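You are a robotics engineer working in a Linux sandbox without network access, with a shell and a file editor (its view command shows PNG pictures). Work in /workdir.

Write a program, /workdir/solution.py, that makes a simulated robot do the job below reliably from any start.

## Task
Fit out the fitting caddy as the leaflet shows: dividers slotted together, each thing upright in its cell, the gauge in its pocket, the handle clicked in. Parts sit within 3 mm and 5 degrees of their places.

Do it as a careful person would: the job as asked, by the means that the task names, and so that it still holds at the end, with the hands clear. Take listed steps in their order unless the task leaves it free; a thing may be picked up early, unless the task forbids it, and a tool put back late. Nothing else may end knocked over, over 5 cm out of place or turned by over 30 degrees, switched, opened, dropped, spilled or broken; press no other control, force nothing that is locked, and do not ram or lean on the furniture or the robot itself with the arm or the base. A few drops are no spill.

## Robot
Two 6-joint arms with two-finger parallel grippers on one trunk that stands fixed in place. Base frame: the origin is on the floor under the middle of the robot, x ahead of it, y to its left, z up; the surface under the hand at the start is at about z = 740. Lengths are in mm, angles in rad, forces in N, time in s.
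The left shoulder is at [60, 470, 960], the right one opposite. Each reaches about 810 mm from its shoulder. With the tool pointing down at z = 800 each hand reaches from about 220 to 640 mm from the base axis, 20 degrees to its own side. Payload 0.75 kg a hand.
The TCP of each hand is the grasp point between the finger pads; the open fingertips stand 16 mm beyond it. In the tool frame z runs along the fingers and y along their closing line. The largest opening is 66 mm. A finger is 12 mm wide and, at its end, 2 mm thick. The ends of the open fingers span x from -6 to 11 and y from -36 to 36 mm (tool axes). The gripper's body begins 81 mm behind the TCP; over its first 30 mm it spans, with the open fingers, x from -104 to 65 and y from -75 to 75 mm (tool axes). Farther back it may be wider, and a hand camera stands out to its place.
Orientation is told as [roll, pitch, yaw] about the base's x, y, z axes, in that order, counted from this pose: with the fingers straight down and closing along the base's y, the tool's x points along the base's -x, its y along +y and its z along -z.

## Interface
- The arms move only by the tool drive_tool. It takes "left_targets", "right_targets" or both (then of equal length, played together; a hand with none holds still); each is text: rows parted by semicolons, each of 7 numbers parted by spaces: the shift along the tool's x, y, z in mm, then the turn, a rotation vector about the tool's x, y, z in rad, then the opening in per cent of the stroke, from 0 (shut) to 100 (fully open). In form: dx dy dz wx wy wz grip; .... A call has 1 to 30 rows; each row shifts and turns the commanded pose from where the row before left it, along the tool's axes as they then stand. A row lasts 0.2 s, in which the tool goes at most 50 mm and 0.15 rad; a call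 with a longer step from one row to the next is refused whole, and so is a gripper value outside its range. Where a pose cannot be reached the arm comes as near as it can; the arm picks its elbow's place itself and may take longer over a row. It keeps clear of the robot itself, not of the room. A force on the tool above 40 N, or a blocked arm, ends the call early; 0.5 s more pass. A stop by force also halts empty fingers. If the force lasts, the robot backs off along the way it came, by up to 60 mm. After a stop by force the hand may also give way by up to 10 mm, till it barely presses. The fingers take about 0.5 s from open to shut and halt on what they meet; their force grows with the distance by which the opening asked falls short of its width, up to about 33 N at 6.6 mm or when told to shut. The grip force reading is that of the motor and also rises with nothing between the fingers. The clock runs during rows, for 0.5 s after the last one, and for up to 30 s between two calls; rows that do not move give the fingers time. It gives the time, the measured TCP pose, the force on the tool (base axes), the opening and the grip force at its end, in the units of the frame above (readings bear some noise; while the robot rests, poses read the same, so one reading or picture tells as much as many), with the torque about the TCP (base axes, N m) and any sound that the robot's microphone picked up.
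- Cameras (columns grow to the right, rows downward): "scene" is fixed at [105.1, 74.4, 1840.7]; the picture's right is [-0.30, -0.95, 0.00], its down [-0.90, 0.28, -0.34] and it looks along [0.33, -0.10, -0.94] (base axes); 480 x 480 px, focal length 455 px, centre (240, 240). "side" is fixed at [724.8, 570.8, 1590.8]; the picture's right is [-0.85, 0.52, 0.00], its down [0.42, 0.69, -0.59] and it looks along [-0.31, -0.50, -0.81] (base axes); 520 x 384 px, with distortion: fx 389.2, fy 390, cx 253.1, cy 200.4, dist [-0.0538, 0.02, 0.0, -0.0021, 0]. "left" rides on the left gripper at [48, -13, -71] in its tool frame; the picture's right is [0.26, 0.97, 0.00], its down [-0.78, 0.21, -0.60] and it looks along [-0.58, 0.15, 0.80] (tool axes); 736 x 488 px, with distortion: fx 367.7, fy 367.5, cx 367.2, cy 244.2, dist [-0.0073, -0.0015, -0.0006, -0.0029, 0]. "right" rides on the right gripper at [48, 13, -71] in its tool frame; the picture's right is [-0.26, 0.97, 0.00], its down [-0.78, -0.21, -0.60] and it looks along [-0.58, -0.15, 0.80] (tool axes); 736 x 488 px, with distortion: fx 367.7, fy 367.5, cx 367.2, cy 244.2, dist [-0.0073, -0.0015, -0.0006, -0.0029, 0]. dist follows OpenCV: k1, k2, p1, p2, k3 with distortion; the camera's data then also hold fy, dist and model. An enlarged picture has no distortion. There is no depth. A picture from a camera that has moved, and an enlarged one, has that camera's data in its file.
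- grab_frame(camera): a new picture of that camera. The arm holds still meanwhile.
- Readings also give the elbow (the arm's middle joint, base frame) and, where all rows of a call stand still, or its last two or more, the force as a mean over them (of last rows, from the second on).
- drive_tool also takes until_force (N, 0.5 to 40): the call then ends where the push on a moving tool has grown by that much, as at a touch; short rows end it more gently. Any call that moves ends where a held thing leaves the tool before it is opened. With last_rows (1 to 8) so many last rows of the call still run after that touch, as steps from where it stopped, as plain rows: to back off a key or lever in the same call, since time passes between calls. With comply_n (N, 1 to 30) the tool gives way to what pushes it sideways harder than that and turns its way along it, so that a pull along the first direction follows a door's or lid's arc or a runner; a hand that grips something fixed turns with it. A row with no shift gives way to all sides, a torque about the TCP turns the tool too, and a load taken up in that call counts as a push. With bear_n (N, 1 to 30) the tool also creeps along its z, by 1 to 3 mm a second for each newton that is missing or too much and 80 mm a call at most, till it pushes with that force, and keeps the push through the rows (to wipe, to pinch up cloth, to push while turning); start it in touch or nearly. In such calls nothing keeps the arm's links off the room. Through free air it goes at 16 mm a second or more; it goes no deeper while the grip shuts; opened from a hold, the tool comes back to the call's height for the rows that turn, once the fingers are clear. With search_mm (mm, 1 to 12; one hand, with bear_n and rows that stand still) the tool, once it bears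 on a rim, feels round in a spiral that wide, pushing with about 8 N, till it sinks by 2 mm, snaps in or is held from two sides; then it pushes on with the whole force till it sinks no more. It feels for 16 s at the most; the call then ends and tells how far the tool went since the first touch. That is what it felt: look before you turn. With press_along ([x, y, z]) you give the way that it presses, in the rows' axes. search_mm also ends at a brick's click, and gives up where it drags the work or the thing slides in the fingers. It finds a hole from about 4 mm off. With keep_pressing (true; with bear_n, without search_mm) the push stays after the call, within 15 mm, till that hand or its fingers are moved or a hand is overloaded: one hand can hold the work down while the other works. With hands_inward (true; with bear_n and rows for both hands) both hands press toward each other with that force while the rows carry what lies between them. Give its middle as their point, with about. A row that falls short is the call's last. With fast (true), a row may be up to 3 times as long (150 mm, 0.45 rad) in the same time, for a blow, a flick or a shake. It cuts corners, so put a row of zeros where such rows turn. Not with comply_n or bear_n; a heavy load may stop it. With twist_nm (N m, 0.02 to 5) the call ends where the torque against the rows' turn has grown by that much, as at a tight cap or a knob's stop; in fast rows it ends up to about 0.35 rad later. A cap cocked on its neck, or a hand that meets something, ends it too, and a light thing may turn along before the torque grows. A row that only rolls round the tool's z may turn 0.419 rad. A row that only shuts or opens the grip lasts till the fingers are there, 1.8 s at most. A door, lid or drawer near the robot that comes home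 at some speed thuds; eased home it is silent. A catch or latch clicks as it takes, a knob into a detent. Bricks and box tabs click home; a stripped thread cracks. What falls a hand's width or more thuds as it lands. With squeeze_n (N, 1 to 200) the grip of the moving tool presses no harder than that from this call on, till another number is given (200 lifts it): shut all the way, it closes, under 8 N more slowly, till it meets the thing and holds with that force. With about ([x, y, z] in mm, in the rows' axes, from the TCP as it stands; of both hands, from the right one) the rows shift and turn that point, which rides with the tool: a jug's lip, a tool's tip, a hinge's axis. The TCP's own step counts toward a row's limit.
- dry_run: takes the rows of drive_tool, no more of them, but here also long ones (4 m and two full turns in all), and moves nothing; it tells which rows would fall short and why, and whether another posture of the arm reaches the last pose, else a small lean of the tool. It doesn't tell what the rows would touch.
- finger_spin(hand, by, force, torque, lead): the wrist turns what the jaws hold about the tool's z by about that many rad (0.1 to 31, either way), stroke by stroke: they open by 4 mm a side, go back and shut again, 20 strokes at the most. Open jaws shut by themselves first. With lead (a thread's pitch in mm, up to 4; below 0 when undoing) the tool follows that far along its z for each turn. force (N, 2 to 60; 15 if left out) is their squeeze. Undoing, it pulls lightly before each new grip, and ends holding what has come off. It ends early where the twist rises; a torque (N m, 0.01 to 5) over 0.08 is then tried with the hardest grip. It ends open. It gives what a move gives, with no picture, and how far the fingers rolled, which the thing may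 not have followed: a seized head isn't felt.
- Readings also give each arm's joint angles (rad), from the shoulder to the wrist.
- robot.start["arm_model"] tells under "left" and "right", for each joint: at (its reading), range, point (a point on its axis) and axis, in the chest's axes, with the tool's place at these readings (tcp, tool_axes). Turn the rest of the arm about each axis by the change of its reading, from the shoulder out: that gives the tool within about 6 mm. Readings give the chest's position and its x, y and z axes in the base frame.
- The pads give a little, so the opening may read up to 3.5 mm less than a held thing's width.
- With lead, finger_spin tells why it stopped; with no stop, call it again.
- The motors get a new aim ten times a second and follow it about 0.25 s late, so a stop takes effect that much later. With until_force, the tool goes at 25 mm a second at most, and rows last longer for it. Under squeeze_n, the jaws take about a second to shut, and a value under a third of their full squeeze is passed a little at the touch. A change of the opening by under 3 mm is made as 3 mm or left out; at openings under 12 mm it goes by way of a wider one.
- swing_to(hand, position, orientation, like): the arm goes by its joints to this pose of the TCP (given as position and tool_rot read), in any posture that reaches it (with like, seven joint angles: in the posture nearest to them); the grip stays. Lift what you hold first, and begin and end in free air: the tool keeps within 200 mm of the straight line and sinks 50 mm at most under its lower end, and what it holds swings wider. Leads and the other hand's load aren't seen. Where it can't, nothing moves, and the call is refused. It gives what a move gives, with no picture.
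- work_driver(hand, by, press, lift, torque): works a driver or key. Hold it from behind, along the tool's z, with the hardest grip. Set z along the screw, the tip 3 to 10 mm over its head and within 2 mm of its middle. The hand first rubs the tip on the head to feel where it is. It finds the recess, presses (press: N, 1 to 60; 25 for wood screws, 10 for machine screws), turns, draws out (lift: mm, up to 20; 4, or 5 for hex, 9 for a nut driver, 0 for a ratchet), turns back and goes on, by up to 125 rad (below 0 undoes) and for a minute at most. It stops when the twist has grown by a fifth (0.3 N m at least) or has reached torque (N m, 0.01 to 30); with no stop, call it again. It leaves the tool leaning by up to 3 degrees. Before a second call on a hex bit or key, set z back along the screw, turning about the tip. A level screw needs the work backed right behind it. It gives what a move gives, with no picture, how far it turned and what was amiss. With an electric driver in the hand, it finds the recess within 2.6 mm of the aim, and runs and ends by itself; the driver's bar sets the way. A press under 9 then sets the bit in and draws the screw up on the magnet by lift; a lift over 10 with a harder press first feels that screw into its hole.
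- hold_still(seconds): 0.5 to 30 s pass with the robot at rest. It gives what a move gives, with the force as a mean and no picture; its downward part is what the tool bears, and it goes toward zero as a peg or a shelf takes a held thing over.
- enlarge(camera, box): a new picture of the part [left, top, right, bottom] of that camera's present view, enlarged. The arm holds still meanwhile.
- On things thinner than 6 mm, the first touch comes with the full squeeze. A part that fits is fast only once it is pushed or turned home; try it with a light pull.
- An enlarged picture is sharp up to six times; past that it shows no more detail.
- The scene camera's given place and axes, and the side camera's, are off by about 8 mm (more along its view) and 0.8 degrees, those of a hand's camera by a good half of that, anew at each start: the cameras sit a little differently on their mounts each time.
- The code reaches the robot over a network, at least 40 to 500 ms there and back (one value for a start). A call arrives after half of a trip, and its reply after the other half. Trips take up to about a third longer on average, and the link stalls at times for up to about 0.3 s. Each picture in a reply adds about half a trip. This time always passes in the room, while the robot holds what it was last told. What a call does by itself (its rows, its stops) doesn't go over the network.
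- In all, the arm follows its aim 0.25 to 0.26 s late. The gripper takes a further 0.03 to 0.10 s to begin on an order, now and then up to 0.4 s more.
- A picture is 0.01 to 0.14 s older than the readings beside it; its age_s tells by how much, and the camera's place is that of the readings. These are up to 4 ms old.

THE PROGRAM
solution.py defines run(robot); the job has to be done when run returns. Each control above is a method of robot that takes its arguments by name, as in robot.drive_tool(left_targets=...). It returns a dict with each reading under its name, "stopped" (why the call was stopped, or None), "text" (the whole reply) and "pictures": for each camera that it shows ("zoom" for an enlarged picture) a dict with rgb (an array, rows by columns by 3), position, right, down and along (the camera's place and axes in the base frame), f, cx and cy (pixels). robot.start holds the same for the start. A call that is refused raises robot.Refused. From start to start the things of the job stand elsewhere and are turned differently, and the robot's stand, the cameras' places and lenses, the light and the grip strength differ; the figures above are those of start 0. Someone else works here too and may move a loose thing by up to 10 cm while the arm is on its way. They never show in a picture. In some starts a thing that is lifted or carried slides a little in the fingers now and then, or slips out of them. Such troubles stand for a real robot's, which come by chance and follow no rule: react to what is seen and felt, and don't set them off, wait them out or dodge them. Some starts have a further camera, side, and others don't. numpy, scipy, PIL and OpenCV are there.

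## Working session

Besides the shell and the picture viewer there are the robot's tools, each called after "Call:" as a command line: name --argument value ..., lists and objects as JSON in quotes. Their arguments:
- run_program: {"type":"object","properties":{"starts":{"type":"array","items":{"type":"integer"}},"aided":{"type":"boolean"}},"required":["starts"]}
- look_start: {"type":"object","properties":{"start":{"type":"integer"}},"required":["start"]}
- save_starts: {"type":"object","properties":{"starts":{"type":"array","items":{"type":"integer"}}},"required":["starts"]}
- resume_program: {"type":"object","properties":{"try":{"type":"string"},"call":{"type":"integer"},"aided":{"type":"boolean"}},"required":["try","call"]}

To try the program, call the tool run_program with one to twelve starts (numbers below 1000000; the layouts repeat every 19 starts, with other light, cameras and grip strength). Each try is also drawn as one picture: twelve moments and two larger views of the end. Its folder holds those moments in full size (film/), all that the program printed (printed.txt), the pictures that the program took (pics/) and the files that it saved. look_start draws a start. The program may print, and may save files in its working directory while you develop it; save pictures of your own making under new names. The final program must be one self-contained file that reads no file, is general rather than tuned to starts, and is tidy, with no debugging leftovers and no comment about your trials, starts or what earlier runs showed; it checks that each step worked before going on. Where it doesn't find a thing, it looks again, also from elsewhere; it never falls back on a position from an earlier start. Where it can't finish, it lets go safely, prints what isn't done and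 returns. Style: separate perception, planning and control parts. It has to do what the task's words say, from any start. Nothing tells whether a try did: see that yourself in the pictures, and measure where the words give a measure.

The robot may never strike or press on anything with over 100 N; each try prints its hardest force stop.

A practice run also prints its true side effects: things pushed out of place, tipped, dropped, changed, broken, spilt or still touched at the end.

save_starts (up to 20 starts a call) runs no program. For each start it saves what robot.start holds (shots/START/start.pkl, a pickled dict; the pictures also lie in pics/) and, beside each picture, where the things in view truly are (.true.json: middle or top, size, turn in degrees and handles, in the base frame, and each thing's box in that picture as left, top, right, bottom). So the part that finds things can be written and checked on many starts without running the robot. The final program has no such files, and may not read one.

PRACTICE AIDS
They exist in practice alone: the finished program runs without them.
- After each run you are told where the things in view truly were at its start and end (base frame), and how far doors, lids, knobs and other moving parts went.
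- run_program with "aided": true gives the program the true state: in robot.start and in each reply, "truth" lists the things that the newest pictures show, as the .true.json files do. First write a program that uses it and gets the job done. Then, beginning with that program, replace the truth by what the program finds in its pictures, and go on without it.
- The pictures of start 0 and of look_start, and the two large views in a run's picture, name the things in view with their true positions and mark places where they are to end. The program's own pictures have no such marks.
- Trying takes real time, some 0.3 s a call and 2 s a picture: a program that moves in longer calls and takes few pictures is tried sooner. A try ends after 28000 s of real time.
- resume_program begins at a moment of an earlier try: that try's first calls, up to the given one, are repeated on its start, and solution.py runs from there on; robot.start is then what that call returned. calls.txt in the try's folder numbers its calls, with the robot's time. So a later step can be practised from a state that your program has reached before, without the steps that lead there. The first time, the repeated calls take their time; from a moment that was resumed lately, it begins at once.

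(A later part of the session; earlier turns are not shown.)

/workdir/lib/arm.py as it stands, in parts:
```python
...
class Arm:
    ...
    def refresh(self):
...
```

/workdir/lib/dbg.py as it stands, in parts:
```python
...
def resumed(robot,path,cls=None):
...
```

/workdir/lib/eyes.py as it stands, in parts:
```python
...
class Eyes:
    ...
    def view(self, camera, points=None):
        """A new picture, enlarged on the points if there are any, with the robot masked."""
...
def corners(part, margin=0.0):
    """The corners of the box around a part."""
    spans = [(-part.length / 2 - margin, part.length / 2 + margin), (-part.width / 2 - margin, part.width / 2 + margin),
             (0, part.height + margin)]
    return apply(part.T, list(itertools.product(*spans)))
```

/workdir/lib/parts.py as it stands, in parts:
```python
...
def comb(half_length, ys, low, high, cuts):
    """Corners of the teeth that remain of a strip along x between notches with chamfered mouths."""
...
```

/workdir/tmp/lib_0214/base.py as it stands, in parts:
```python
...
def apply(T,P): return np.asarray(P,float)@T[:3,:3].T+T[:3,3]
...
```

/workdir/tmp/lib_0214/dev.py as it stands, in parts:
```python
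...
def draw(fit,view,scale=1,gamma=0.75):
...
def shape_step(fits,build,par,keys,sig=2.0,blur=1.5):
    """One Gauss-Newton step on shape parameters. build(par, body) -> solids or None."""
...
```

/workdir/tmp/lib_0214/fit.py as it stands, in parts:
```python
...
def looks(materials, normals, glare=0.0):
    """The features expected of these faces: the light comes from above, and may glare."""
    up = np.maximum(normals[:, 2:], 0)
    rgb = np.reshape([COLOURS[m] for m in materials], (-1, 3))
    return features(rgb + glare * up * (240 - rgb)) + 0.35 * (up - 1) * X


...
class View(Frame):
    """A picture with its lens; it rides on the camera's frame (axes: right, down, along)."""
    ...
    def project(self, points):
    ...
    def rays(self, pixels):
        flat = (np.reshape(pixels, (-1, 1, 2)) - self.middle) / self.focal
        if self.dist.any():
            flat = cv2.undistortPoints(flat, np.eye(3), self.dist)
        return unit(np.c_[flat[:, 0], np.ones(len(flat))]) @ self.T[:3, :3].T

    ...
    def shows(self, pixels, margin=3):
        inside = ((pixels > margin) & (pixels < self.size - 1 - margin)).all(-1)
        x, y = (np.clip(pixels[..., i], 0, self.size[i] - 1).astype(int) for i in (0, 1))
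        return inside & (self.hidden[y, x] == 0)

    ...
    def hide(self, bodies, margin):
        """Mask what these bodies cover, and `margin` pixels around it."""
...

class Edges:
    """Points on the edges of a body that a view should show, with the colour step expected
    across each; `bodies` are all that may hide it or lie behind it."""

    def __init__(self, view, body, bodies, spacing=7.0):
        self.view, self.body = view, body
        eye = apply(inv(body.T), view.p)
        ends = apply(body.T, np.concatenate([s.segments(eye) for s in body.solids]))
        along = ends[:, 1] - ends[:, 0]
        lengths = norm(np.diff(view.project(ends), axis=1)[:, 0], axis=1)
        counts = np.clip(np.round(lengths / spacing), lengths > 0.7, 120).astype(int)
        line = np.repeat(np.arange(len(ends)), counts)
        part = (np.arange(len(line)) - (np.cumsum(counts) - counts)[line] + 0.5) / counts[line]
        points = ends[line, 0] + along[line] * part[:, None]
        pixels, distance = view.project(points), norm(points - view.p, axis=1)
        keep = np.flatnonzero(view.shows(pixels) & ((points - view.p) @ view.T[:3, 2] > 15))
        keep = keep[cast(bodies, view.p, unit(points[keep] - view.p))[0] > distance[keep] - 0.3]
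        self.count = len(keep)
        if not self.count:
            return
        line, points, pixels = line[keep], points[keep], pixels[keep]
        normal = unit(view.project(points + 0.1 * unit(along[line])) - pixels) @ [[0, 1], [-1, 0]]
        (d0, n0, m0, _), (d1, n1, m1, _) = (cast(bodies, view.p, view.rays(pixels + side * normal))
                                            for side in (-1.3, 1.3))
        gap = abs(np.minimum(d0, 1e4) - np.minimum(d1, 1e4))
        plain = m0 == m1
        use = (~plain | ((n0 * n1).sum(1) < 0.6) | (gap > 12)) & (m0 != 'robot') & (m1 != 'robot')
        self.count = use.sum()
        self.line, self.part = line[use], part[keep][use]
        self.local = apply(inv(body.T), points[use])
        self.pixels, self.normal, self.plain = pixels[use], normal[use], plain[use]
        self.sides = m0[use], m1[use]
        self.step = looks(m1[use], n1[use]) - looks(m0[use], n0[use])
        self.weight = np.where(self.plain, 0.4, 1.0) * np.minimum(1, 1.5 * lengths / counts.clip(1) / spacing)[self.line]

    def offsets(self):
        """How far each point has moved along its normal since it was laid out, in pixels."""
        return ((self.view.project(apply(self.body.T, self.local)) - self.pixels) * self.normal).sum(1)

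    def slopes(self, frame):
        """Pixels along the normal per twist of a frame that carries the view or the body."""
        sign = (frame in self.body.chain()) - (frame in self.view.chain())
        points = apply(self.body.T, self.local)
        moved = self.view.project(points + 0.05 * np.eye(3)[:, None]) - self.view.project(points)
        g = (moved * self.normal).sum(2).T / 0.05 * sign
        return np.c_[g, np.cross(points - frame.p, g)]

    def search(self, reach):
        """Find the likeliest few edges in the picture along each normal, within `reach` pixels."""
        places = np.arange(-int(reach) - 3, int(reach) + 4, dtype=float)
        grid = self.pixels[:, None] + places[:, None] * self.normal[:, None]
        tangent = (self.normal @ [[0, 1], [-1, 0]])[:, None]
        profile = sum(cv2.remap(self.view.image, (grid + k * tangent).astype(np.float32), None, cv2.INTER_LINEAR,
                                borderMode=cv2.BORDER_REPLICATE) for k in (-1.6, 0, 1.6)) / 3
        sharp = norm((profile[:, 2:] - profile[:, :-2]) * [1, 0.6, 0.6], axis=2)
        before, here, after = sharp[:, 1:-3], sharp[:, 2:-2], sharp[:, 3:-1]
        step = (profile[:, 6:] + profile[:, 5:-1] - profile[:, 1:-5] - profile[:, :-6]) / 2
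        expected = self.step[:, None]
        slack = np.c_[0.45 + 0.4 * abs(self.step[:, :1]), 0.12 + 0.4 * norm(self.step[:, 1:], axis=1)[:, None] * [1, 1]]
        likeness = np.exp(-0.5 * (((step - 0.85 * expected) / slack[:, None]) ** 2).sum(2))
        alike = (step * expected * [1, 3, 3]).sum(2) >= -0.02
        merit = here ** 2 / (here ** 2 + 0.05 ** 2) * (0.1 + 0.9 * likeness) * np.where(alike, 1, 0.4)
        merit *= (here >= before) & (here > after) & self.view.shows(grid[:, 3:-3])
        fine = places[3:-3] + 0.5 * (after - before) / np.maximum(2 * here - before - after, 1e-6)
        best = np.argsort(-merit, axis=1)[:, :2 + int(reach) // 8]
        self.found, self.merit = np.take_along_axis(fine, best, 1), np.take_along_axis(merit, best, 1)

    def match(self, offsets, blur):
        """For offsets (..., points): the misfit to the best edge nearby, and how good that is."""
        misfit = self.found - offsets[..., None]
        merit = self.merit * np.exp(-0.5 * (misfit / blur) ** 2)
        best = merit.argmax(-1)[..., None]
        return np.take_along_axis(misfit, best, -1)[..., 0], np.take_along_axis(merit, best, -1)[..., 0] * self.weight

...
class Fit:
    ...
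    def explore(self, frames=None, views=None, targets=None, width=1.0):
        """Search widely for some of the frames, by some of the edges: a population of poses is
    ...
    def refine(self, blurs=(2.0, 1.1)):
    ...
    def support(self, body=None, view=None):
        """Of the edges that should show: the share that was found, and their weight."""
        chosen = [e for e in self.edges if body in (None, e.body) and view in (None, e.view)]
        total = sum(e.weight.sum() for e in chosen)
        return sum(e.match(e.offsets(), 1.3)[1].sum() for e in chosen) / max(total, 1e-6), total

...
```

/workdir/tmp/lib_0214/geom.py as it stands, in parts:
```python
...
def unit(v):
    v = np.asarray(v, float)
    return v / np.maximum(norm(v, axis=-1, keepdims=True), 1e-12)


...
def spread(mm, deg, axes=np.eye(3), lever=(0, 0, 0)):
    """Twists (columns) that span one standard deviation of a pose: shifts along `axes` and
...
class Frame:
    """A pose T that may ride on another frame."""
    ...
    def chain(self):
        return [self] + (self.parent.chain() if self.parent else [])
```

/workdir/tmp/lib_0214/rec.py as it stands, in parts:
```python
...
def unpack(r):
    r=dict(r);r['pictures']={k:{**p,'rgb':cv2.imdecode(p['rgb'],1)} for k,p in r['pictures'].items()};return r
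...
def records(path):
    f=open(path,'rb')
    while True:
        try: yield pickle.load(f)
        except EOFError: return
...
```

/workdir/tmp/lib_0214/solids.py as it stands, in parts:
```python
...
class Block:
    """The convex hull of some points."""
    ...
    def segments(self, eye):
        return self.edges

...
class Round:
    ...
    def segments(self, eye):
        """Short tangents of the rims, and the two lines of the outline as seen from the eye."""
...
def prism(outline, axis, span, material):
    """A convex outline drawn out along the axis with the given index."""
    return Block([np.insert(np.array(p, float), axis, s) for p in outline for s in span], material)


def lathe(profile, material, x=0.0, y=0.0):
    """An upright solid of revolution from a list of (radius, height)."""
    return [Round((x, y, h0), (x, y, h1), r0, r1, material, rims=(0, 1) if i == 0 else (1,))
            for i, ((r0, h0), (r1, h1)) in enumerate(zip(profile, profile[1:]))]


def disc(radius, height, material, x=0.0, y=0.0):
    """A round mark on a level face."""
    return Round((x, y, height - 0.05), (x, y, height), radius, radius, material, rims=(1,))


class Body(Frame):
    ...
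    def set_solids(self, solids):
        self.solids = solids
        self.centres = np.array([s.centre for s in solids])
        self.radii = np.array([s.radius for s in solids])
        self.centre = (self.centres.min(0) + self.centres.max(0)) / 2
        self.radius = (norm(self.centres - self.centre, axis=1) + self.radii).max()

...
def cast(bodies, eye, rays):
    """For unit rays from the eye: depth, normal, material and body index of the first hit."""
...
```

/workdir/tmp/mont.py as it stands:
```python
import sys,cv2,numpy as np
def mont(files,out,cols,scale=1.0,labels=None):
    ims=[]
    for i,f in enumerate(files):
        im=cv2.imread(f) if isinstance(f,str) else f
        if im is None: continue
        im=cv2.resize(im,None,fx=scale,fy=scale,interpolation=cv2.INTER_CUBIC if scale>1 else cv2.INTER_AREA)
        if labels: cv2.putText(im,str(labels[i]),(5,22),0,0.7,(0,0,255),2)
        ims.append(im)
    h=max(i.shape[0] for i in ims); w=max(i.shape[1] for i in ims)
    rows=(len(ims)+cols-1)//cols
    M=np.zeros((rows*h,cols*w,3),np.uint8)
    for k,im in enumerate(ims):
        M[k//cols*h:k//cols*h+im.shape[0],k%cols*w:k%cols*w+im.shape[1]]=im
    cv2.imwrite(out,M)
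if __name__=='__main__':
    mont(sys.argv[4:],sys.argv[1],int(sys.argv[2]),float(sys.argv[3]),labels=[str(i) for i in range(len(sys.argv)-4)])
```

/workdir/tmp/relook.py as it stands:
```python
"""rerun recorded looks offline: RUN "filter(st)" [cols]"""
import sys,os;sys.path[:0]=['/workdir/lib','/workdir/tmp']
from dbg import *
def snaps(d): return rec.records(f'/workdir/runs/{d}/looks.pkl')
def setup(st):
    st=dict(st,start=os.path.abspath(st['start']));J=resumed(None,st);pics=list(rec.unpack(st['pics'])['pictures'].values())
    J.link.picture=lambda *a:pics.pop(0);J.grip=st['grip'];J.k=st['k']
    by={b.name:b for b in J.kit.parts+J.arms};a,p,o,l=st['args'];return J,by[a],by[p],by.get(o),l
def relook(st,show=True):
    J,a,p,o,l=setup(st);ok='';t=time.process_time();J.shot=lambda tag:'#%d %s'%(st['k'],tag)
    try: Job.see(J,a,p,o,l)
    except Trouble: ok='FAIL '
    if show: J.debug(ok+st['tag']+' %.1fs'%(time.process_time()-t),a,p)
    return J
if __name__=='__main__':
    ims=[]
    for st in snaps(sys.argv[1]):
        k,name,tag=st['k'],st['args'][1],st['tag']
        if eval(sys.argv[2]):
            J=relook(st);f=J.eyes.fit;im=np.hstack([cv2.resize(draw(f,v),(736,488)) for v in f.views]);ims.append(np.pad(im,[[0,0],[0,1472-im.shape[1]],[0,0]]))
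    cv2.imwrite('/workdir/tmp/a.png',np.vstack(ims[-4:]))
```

View /workdir/tmp/a.png

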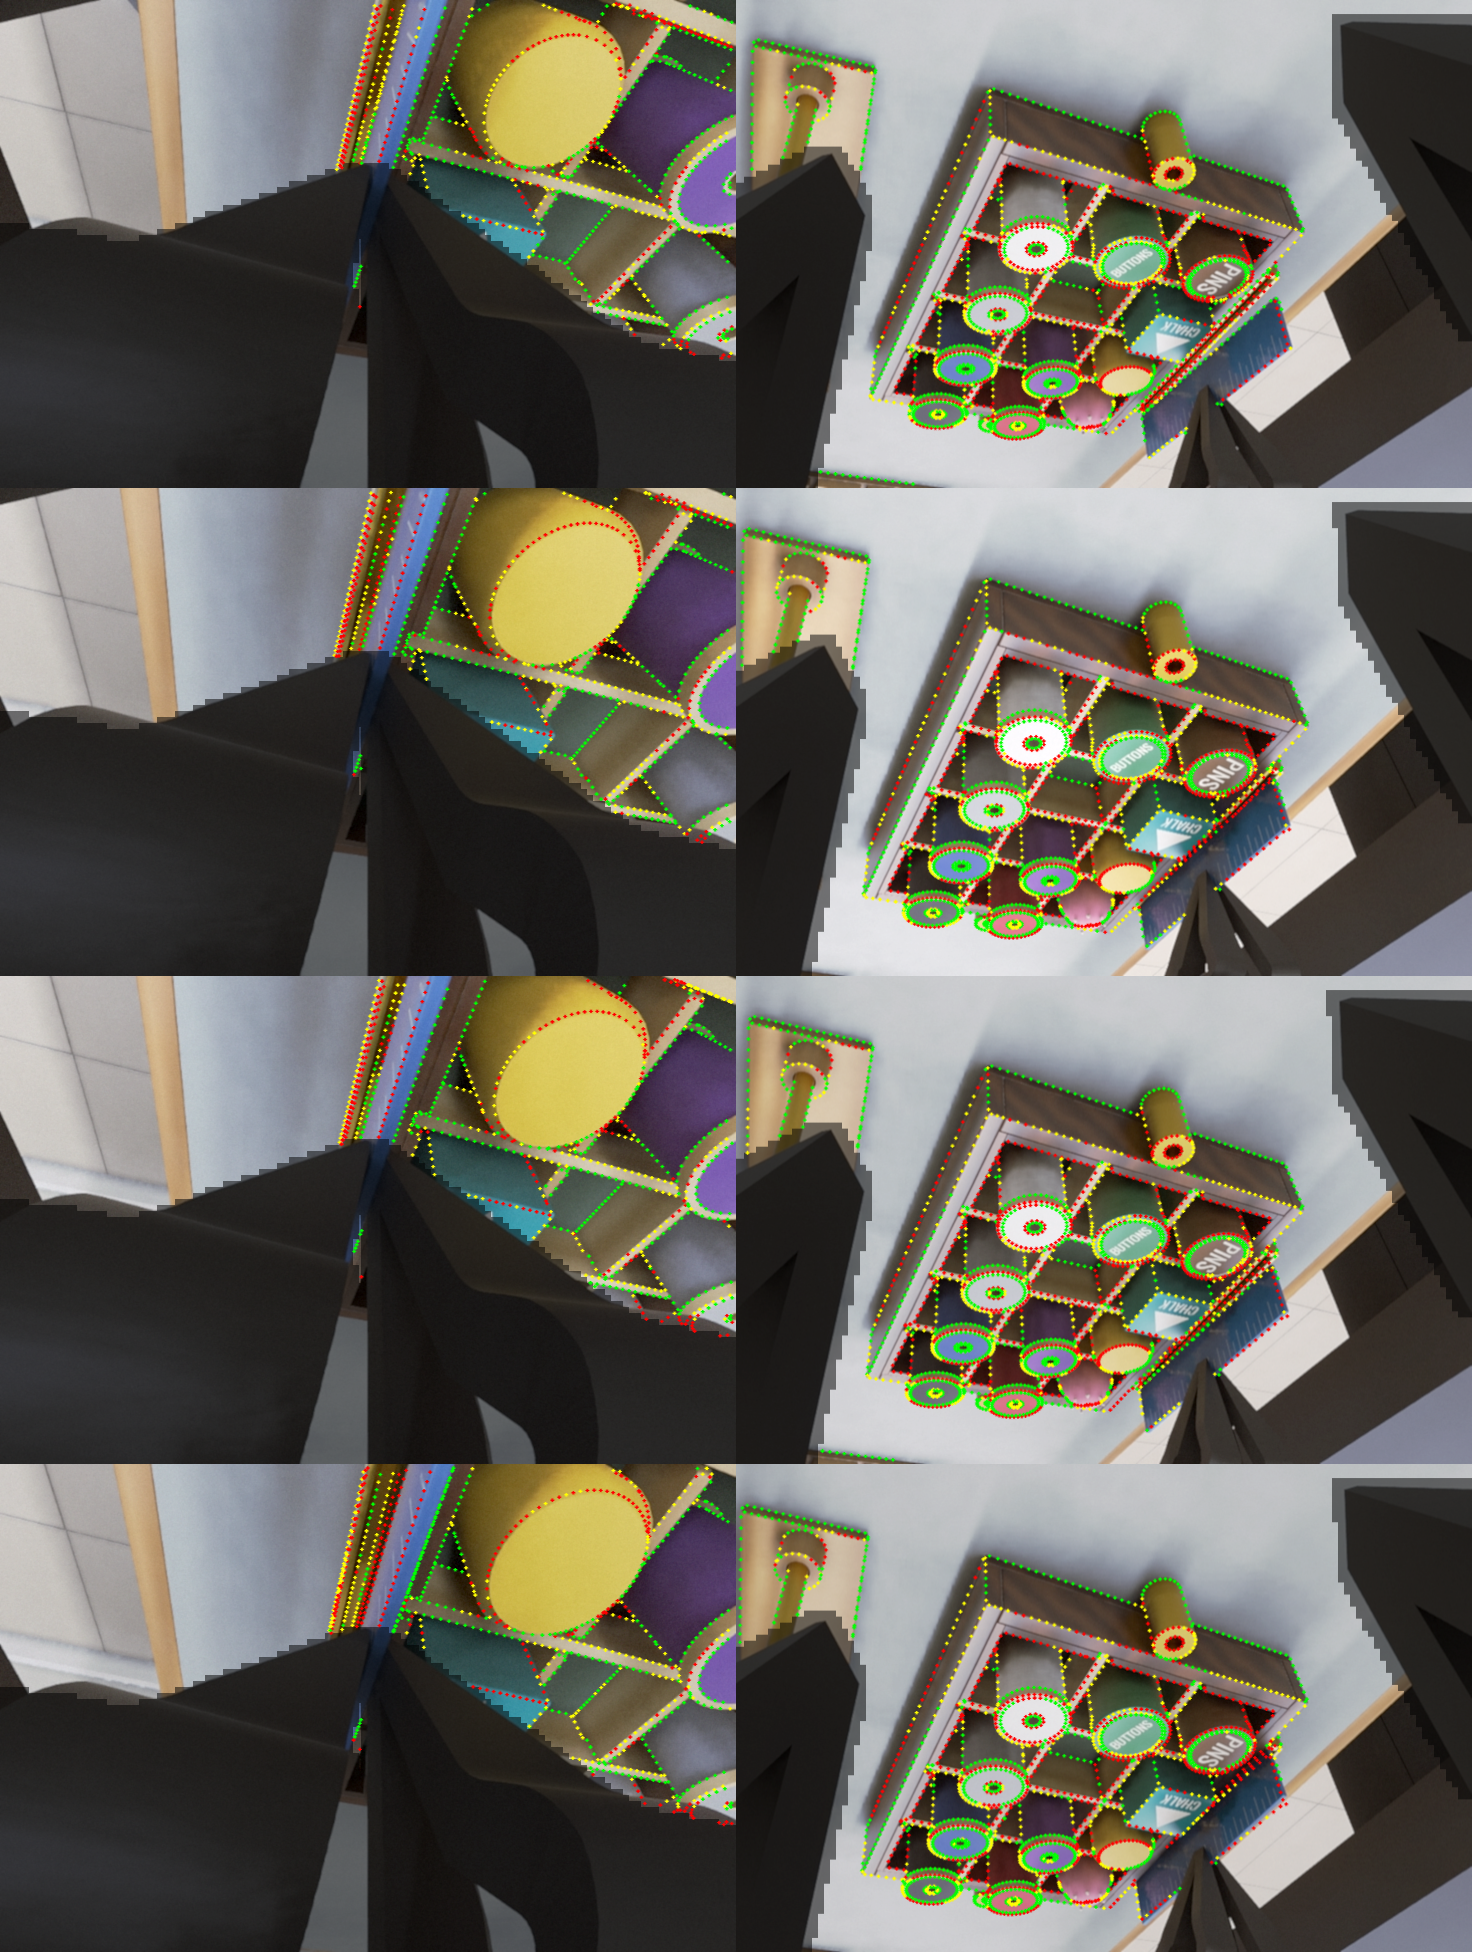

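```bash
cd /workdir; cp -r lib tmp/lib_022; python - <<'E'
import re
s=open('lib/fit.py').read()
a=s.index('class Edges:');b=s.index('    def search(self, reach):')
s=s[:a]+'''class Edges:
    """Points on the edges of a body that a view should show, with the colour step expected
    across each; `bodies` are all that may hide it or lie behind it. Offsets are counted in
    grains: pixels, but no finer than the models are true."""

    GRAIN = 0.42

    def __init__(self, view, body, bodies, spacing=7.0):
        def grain_at(places):
            return np.maximum(self.GRAIN * view.focal[0] / norm(places - view.p, axis=1), 1)

        self.view, self.body = view, body
        eye = apply(inv(body.T), view.p)
        ends = apply(body.T, np.concatenate([s.segments(eye) for s in body.solids]))
        along = ends[:, 1] - ends[:, 0]
        lengths = norm(np.diff(view.project(ends), axis=1)[:, 0], axis=1) / grain_at(ends.mean(1))
        counts = np.clip(np.round(lengths / spacing), lengths > 0.7, 120).astype(int)
        line = np.repeat(np.arange(len(ends)), counts)
        part = (np.arange(len(line)) - (np.cumsum(counts) - counts)[line] + 0.5) / counts[line]
        points = ends[line, 0] + along[line] * part[:, None]
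        pixels, distance = view.project(points), norm(points - view.p, axis=1)
        keep = np.flatnonzero(view.shows(pixels) & ((points - view.p) @ view.T[:3, 2] > 15))
        keep = keep[cast(bodies, view.p, unit(points[keep] - view.p))[0] > distance[keep] - 0.3]
        self.count = len(keep)
        if not self.count:
            return
        line, points, pixels = line[keep], points[keep], pixels[keep]
        across = unit(view.project(points + 0.1 * unit(along[line])) - pixels) @ [[0, 1], [-1, 0]] * grain_at(points)[:, None]
        (d0, n0, m0, _), (d1, n1, m1, _) = (cast(bodies, view.p, view.rays(pixels + side * across))
                                            for side in (-1.3, 1.3))
        gap = abs(np.minimum(d0, 1e4) - np.minimum(d1, 1e4))
        plain = m0 == m1
        use = (~plain | ((n0 * n1).sum(1) < 0.6) | (gap > 12)) & (m0 != 'robot') & (m1 != 'robot')
        self.count = use.sum()
        self.line, self.part = line[use], part[keep][use]
        self.local = apply(inv(body.T), points[use])
        self.pixels, self.across = pixels[use], across[use]
        self.normal = self.across / (self.across ** 2).sum(1, keepdims=True)
        self.step = looks(m1[use], n1[use]) - looks(m0[use], n0[use])
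        self.weight = np.where(plain[use], 0.4, 1.0) * np.minimum(1, 1.5 * lengths / counts.clip(1) / spacing)[self.line]

    def offsets(self):
        """How far each point has moved along its normal since it was laid out."""
        return ((self.view.project(apply(self.body.T, self.local)) - self.pixels) * self.normal).sum(1)

    def slopes(self, frame):
        """The offsets per twist of a frame that carries the view or the body."""
        sign = (frame in self.body.chain()) - (frame in self.view.chain())
        points = apply(self.body.T, self.local)
        moved = self.view.project(points + 0.05 * np.eye(3)[:, None]) - self.view.project(points)
        g = (moved * self.normal).sum(2).T / 0.05 * sign
        return np.c_[g, np.cross(points - frame.p, g)]

'''+s[b:]
s=s.replace('within `reach` pixels."""','within `reach`."""').replace("places[:, None] * self.normal[:, None]","places[:, None] * self.across[:, None]").replace("tangent = (self.normal @","tangent = (self.across @")
open('lib/fit.py','w').write(s)
E
export OMP_NUM_THREADS=1; python tmp/relook.py 022_start0 "name=='gauge' and k<1206"
cat > tmp/close.py <<'E'
from relook import *
"""close-ups of 023"""
def closeups():
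    out=[];R=list(rec.records('/workdir/runs/023_start0/rec.pkl'))
    zs=[i for i,(n,k,r) in enumerate(R) if n=='enlarge' and k['camera']=='left']
    for st,i in zip(snaps('023_start0'),zs): out.append((st,rec.unpack(R[i][2])['pictures']['zoom']))
    return out
E
ls runs/023_start0; tail -22 runs/023_start0/calls.txt | cut -c1-150
```

```text
  #1112 grasp58 0.3s sup 0.49 all 0.63 [ -0.7   5.6 -47.2   1.3   0.2   0.6]
  #1119 grasp65 0.1s sup 0.56 all 0.70 [ 0.6  0.2 -0.9 -0.   0.2 -1.1]
  #1127 slot_166 1.1s sup 0.42/0.45 all 0.45/0.41 gap 1.7 sl [-1.8  0.2  0.5  0.5 -0.2 -0.2] [ 1.9 -0.2 60.8 -0.2 -3.5  0.2]
  #1132 slot_180 1.0s sup 0.49/0.48 all 0.44/0.42 gap 1.7 sl [-1.   0.   0.   0.4 -0.4 -0.4] [ 2.   1.  26.7  0.4 -3.6  0.1]
  #1135 slot_183 1.8s sup 0.51/0.26 all 0.44/0.41 gap 1.7 sl [-1.   0.1 -0.1  0.3  0.8 -0.5] [ 2.7  2.4 18.7  0.7 -3.2  0.1]
  #1143 slot_180 0.9s sup 0.48/0.43 all 0.43/0.41 gap 1.7 sl [-0.9 -0.  -0.2  0.5  2.2 -0.4] [ 3.5  0.6 25.1  0.1 -2.7  0.2]
  #1150 slot_180 2.2s sup 0.41/0.30 all 0.42/0.41 gap 1.7 sl [-0.8 -0.2  0.2  0.4  2.2 -0.4] [ 2.2  0.  25.4  0.  -3.4 -0.1]
  #1153 slot_183 2.1s sup 0.42/0.21 all 0.45/0.40 gap 2.0 sl [-0.5 -0.1  0.5  0.1  3.3 -0.2] [ 2.8  3.4 18.7  0.5 -3.5 -0.3]
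  #1161 slot_180 1.8s sup 0.46/0.27 all 0.43/0.41 gap 1.7 sl [-0.2 -0.4 -0.4  0.2  4.1 -0.1] [ 0.6  0.9 24.7 -0.  -2.9  0.5]
  #1167 slot_180 0.9s sup 0.46/0.43 all 0.42/0.41 gap 1.7 sl [-0.4 -0.2  1.4  0.   5.5 -0.1] [ 1.4  0.5 21.5  0.2 -2.6  0. ]
  #1170 FAIL slot_183 1.8s sup 0.34/0.14 all 0.36/0.23 gap 1.7 sl [-0.4 -0.2  1.3  0.3  5.7 -0. ] [ 4.   4.6 17.5  0.8 -4.2 -0.4]
  #1178 slot_180 1.9s sup 0.57/0.21 all 0.44/0.41 gap 1.7 sl [-0.2 -0.   1.8  0.3  7.2  0. ] [ 0.7  1.6 23.9  0.4 -2.7 -0. ]
  #1185 slot_180 0.9s sup 0.48/0.45 all 0.44/0.41 gap 1.7 sl [-0.4 -0.1  1.7  0.5  8.6 -0.3] [-0.3  0.6 22.1 -0.1 -2.2  0.4]
  #1192 slot_180 0.9s sup 0.45/0.42 all 0.43/0.41 gap 1.7 sl [-0.6 -0.1  1.8  0.4  9.3 -0.3] [ 1.6  0.2 22.5 -0.  -2.9  0.4]
  #1195 slot_183 1.9s sup 0.54/0.18 all 0.45/0.40 gap 2.0 sl [-0.5 -0.1  1.6  0.2 10.2 -0.4] [ 2.1  3.2 18.6  0.7 -3.1  0.1]
  #1202 slot_180 0.9s sup 0.47/0.40 all 0.44/0.41 gap 1.7 sl [-0.7 -0.1  1.5  0.4 11.8 -0.4] [ 0.4  0.3 23.7 -0.  -1.9  0.1]
  #1205 FAIL slot_183 1.9s sup 0.38/0.16 all 0.30/0.20 gap 1.7 sl [-0.7 -0.2  1.5  0.3 11.8 -0.2] [ 2.   4.3 17.5  0.8 -3.7 -0.2]
calls.txt
close.png
dbg
film
film.png
pics
printed.txt
rec.pkl
solution.py
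state_31.pkl
10 5.8 s enlarge
11 6.0 s enlarge
12 6.2 s enlarge
13 6.4 s enlarge
14 15.9 s grab_frame
15 16.3 s grab_frame
16 21.6 s drive_tool
17 21.7 s grab_frame
18 22.2 s enlarge
19 24.2 s drive_tool
20 26.8 s drive_tool
21 28.6 s drive_tool
22 28.8 s grab_frame
23 29.4 s enlarge
24 31.4 s drive_tool
25 35.1 s drive_tool
26 36.9 s drive_tool
27 37.0 s grab_frame
28 37.4 s enlarge
29 39.9 s drive_tool
30 40.0 s grab_frame
31 40.4 s enlarge
```

```bash
cd /workdir; cat > tmp/t_pocket.py <<'E'
import sys;sys.path[:0]=['/workdir/lib','/workdir/tmp']
from relook import *
from dev import shape_step
R=list(rec.records('/workdir/runs/023_start0/rec.pkl'))
J=resumed(None,'023_start0/state_31.pkl');K=J.kit;a=J.arms[0]
par=dict(rim=36,tt=34,yo=98,y1=95,y2=91,ch=1.2,chz=2.5,top=35,etop=35,xo=78.5,xi=75.5,sr=10,st=36,hr=4.3,sx=124,cx=102,cy=76,fl=6,oy=88,ox=114,seam=20,sw=2.5,sm=3.6)
def build(p,b):
    if b.name!='caddy': return None
    o=p['oy'];Rm=p['rim'];F=p['fl'];ox=p['ox']
    so=[box((-106,106),(-80,80),(0,F),'felt',drawn=False)]
    for s in(-1,1):
        so+=[box((-ox,ox),(s*80,s*o),(0,Rm),'walnut'),box((s*106,s*ox),(-80,80),(0,Rm),'walnut'),
          box((s*p['xi'],s*p['xo']),(-p['y1'],-p['y2']),(p['seam'],p['etop']),'brass'),*lathe([(p['sr'],0),(p['sr'],p['st'])],'brass',s*p['sx']),disc(p['hr'],p['st']+.02,'hole',s*p['sx'])]
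        so+=[Block(t,'walnut') for t in comb(106,(s*p['cy'],s*80),F,p['tt'],SHORT_SLOTS)]+[Block(t[:,[1,0,2]],'walnut') for t in comb(p['cy'],(s*p['cx'],s*106),F,p['tt'],LONG_SLOTS)]
    x=(-p['xo'],p['xo']);t=p['top'];sm=p['seam']
    return so+[box(x,(-p['yo'],-o),(0,sm),'brass'),prism([(-p['yo'],sm),(-p['yo'],t),(-p['y1']-p['ch'],t),(-p['y1'],t-p['chz']),(-p['y1'],sm)],0,x,'brass'),
       prism([(-o,sm),(-o,t),(-p['y2']+p['ch'],t),(-p['y2'],t-p['chz']),(-p['y2'],sm)],0,x,'brass')]
def make():
  K.caddy.set_solids(build(par,K.caddy));fits=[]
  for i in (17,22,27,30):
    j=max(k for k in range(i) if R[k][0]=='drive_tool');J.link.reading=R[j][2];a.refresh()
    cam=Frame(a.camera.T);V=[View(list(rec.unpack(R[k][2])['pictures'].values())[0],cam) for k in(i,i+1)]
    V[0].hide([a.hand],6);V[1].hide([a.hand],20)
    Edges.GRAIN=.42
    f=Fit(V,[K.caddy],[K.caddy],{cam:spread(5,1.5)}).explore(views=V[:1]).refine();fits.append(f)
  return fits
if __name__=='__main__':
  fits=make();keys=list(par);keys.remove('sw');keys.remove('sm')
  for g,blur in((.3,1.5),(.25,1.3),(.2,1.3),(.15,1.3),(.12,1.3),(.12,1.3)):
    Edges.GRAIN=g;print(shape_step(fits,build,par,keys,1.0,blur));print([round(f.support(None,f.views[1])[0],2) for f in fits])
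  for f in fits: f.refine((1.1,))
  ims=[cv2.resize(draw(f,f.views[1],1),(736,488)) for f in fits];cv2.imwrite('tmp/a.png',np.vstack([np.hstack(ims[:2]),np.hstack(ims[2:])]))
E
export OMP_NUM_THREADS=1; python tmp/t_pocket.py
```

```text
rim=35.91(0.32) tt=34.72(0.37) yo=98.01(0.30) y1=95.01(0.35) y2=90.97(0.34) ch=1.01(0.29) chz=2.26(0.88) top=35.13(0.46) etop=34.96(0.74) xo=78.75(0.42) xi=75.51(0.76) sr=9.89(0.15) st=35.96(0.50) hr=4.12(0.36) sx=124.42(0.39) cx=102.13(0.35) cy=75.98(0.24) fl=6.63(0.42) oy=87.87(0.26) ox=114.11(0.32) seam=20.48(0.85)
[np.float64(0.37), np.float64(0.39), np.float64(0.48), np.float64(0.54)]
rim=35.79(0.28) tt=35.16(0.32) yo=98.01(0.27) y1=95.03(0.31) y2=90.97(0.31) ch=0.97(0.23) chz=2.09(0.82) top=35.05(0.38) etop=34.98(0.64) xo=78.93(0.35) xi=75.47(0.65) sr=9.89(0.12) st=35.87(0.42) hr=4.12(0.26) sx=124.40(0.35) cx=102.16(0.30) cy=76.03(0.22) fl=6.78(0.36) oy=87.85(0.24) ox=113.97(0.29) seam=21.10(0.80)
[np.float64(0.42), np.float64(0.38), np.float64(0.47), np.float64(0.61)]
rim=35.62(0.25) tt=35.27(0.28) yo=98.07(0.23) y1=94.96(0.27) y2=91.02(0.26) ch=1.02(0.20) chz=2.09(0.70) top=34.64(0.32) etop=34.96(0.51) xo=79.04(0.26) xi=75.39(0.54) sr=9.92(0.09) st=35.73(0.36) hr=4.17(0.21) sx=124.31(0.30) cx=102.12(0.26) cy=76.04(0.19) fl=6.69(0.34) oy=87.89(0.20) ox=113.91(0.26) seam=21.57(0.75)
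[np.float64(0.42), np.float64(0.41), np.float64(0.4), np.float64(0.6)]
rim=35.41(0.23) tt=35.17(0.24) yo=98.14(0.20) y1=94.97(0.24) y2=91.13(0.23) ch=1.02(0.17) chz=2.38(0.56) top=34.53(0.27) etop=34.87(0.42) xo=79.18(0.20) xi=75.47(0.45) sr=9.95(0.07) st=35.59(0.31) hr=4.26(0.14) sx=124.30(0.26) cx=102.10(0.21) cy=76.05(0.16) fl=6.53(0.32) oy=87.95(0.18) ox=113.94(0.22) seam=21.98(0.66)
[np.float64(0.41), np.float64(0.41), np.float64(0.39), np.float64(0.56)]
rim=35.20(0.21) tt=35.12(0.21) yo=98.21(0.17) y1=95.04(0.20) y2=91.22(0.20) ch=1.01(0.13) chz=2.60(0.42) top=34.47(0.23) etop=34.84(0.39) xo=79.29(0.17) xi=75.47(0.36) sr=9.98(0.05) st=35.53(0.25) hr=4.35(0.11) sx=124.35(0.23) cx=102.12(0.19) cy=76.11(0.14) fl=6.36(0.30) oy=88.03(0.16) ox=114.02(0.20) seam=21.83(0.52)
[np.float64(0.41), np.float64(0.39), np.float64(0.39), np.float64(0.56)]
rim=34.97(0.19) tt=35.10(0.21) yo=98.29(0.17) y1=95.14(0.19) y2=91.31(0.19) ch=0.97(0.13) chz=2.62(0.41) top=34.47(0.23) etop=34.82(0.38) xo=79.35(0.17) xi=75.49(0.36) sr=9.99(0.05) st=35.53(0.25) hr=4.36(0.09) sx=124.39(0.22) cx=102.14(0.19) cy=76.17(0.13) fl=6.24(0.30) oy=88.10(0.15) ox=114.07(0.19) seam=21.67(0.49)
[np.float64(0.41), np.float64(0.39), np.float64(0.39), np.float64(0.57)]
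```

View /workdir/tmp/a.png

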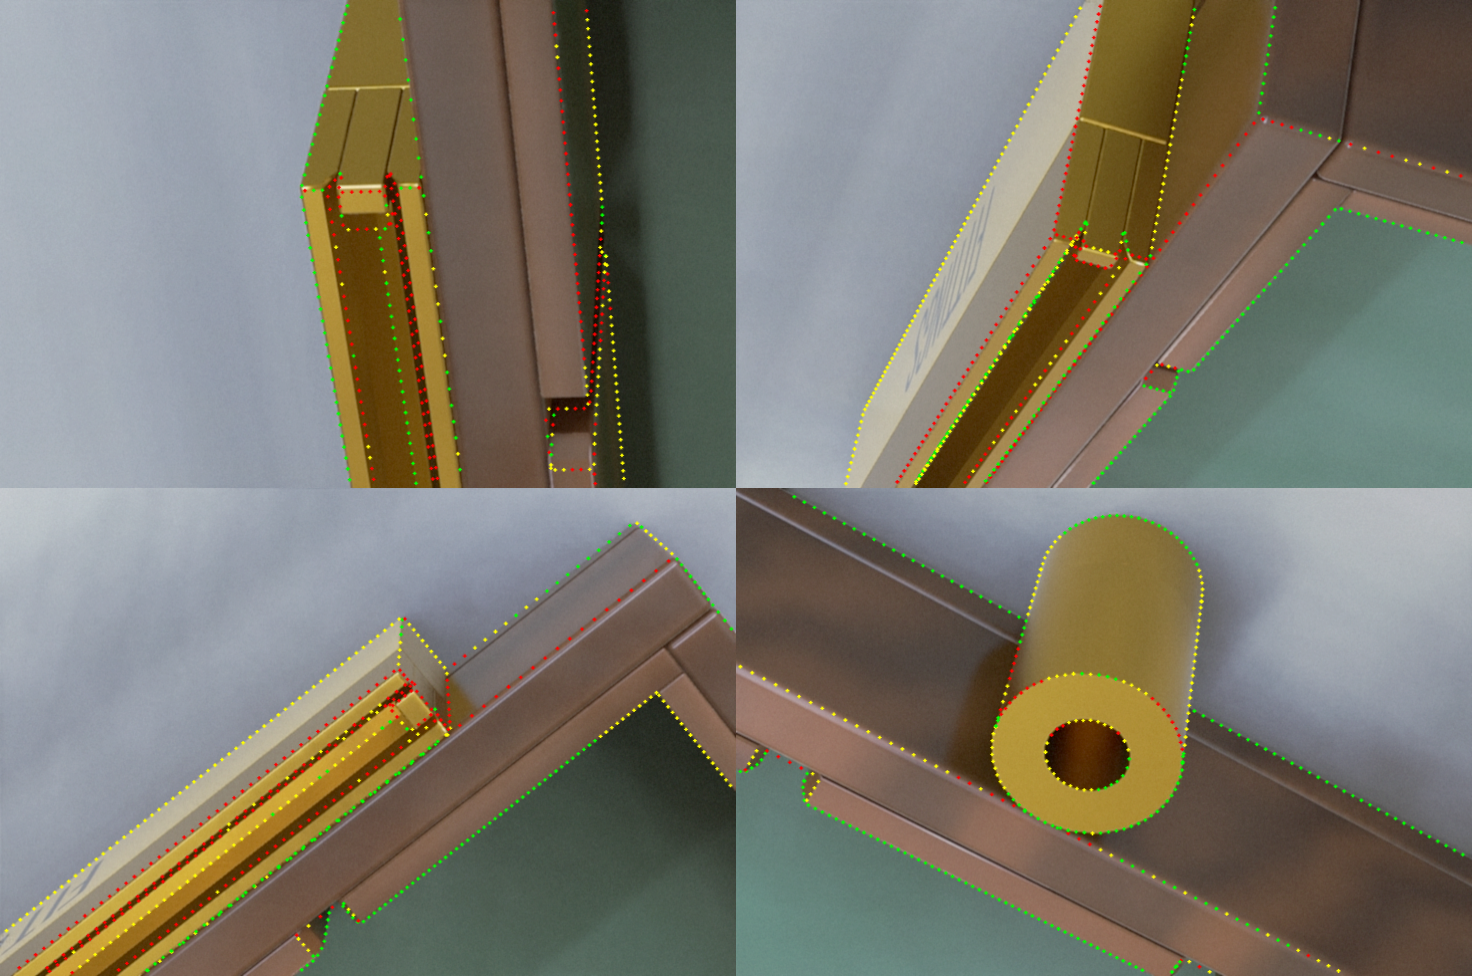

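```bash
cd /workdir; cat > tmp/crop.py <<'E'
"""crops of the part in recorded looks: RUN "filter" """
from relook import *
def crops(J,p,n=330):
    f=J.eyes.fit;out=[]
    for v in f.views:
        px=v.project(corners(p,3));c=px.mean(0);h=max(np.ptp(px,axis=0).max()/2,20);h=min(h,200);sc=n/2/h
        M=np.array([[sc,0,n/2-c[0]*sc],[0,sc,n/2-c[1]*sc]])
        raw=cv2.warpAffine((255*(v.rgb[...,::-1]/255.)**.7).astype(np.uint8),M,(n,n),flags=cv2.INTER_CUBIC);im=raw.copy()
        for e in f.edges:
            if e.view is v and e.body is p:
                for u,k in zip(v.project(apply(p.T,e.local)),e.match(e.offsets(),1.3)[1]/e.weight):
                    cv2.circle(im,tuple(((M@[*u,1])*16).astype(int)),22,(0,255,0) if k>.45 else (0,255,255) if k>.15 else (0,0,255),-1,cv2.LINE_AA,4)
        out.append(im)
    return out
if __name__=='__main__':
    ims=[]
    for st in snaps(sys.argv[1]):
        k,name,tag=st['k'],st['args'][1],st['tag']
        if eval(sys.argv[2]):
            J=relook(st);ims+=crops(J,[p for p in J.kit.parts if p.name==name][0])
    ims+=[0*ims[0]]*(-len(ims)%5);cv2.imwrite('/workdir/tmp/a.png',np.vstack([np.hstack(ims[i:i+5]) for i in range(0,len(ims),5)]))
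E
export OMP_NUM_THREADS=1; python tmp/crop.py 022_start0 "k in (459,464,475,482,676,681,689,736,741,745,752,766,860,873,646,658)"
```

```text
  #459 grasp58 0.1s sup 0.56 all 0.65 [  2.6  -0.5 -48.9   0.   -0.   -0. ]
  #464 grasp65 0.1s sup 0.59 all 0.57 [ 1.5 -0.1 -3.5  0.5 -0.2  0.5]
  #475 set_d126 0.9s sup 0.41/0.47 all 0.53/0.55 gap 32.5 sl [ 0.3 -0.2  1.5 -0.1  0.8 -0. ] [-1.4  0.2 67.4 -0.   0.5  0. ]
  #482 set_d131 2.0s sup 0.34/0.34 all 0.54/0.53 gap 32.5 sl [ 0.5 -0.2  1.1 -0.2  0.5 -0. ] [-0.8 -2.3  7.3 -0.6  0.1  0. ]
  #646 grasp58 0.1s sup 0.73 all 0.73 [ -0.5  -0.2 -45.1   0.   -0.1  -0.1]
  #658 set_d126 0.8s sup 0.56/0.59 all 0.52/0.57 gap 37.1 sl [-0.2 -0.1 -1.2 -0.1  0.3  0. ] [-1.8 -0.5 63.2  0.   0.8 -0. ]
  #676 grasp58 0.2s sup 0.62 all 0.67 [ -9.9   0.2 -44.6  -0.2   0.3  -0. ]
  #681 grasp65 0.2s sup 0.58 all 0.64 [ 0.4 -0.6  1.2  0.  -0.   0.9]
  #689 set_d126 0.9s sup 0.52/0.71 all 0.61/0.54 gap 34.8 sl [ 1.5  0.1 -1.1  0.1  0.7  0. ] [ 1.9 -0.4 62.1 -0.2  0.6  0. ]
  #736 set_d144 1.8s sup 0.38/0.36 all 0.59/0.52 [ 0.2 -0.6  0.   0.   0.   0. ]
  #741 grasp58 0.1s sup 0.68 all 0.80 [  0.   -1.9 -44.1  -0.1   0.2  -0.1]
  #745 grasp65 0.1s sup 0.65 all 0.73 [-0.1  0.5 -0.1 -0.2  0.5  0.2]
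  #752 set_d126 0.9s sup 0.52/0.51 all 0.55/0.52 gap 37.1 sl [-0.  -0.2 -0.6  0.2  0.6 -0. ] [ 1.3 -0.7 64.9 -0.2  1.   0. ]
  #766 set_d144 1.0s sup 0.38/0.58 all 0.54/0.53 [ 0.  -0.1  0.   0.   0.   0. ]
  #860 grasp58 0.1s sup 0.79 all 0.79 [  1.   -1.1 -44.3   0.2  -0.3   0.1]
  #873 set_d126 1.0s sup 0.66/0.61 all 0.51/0.52 gap 36.5 sl [-1.  -0.1 -0.1  0.2  0.   0. ] [-1.7  0.2 65.2 -0.2  0.1  0. ]
```

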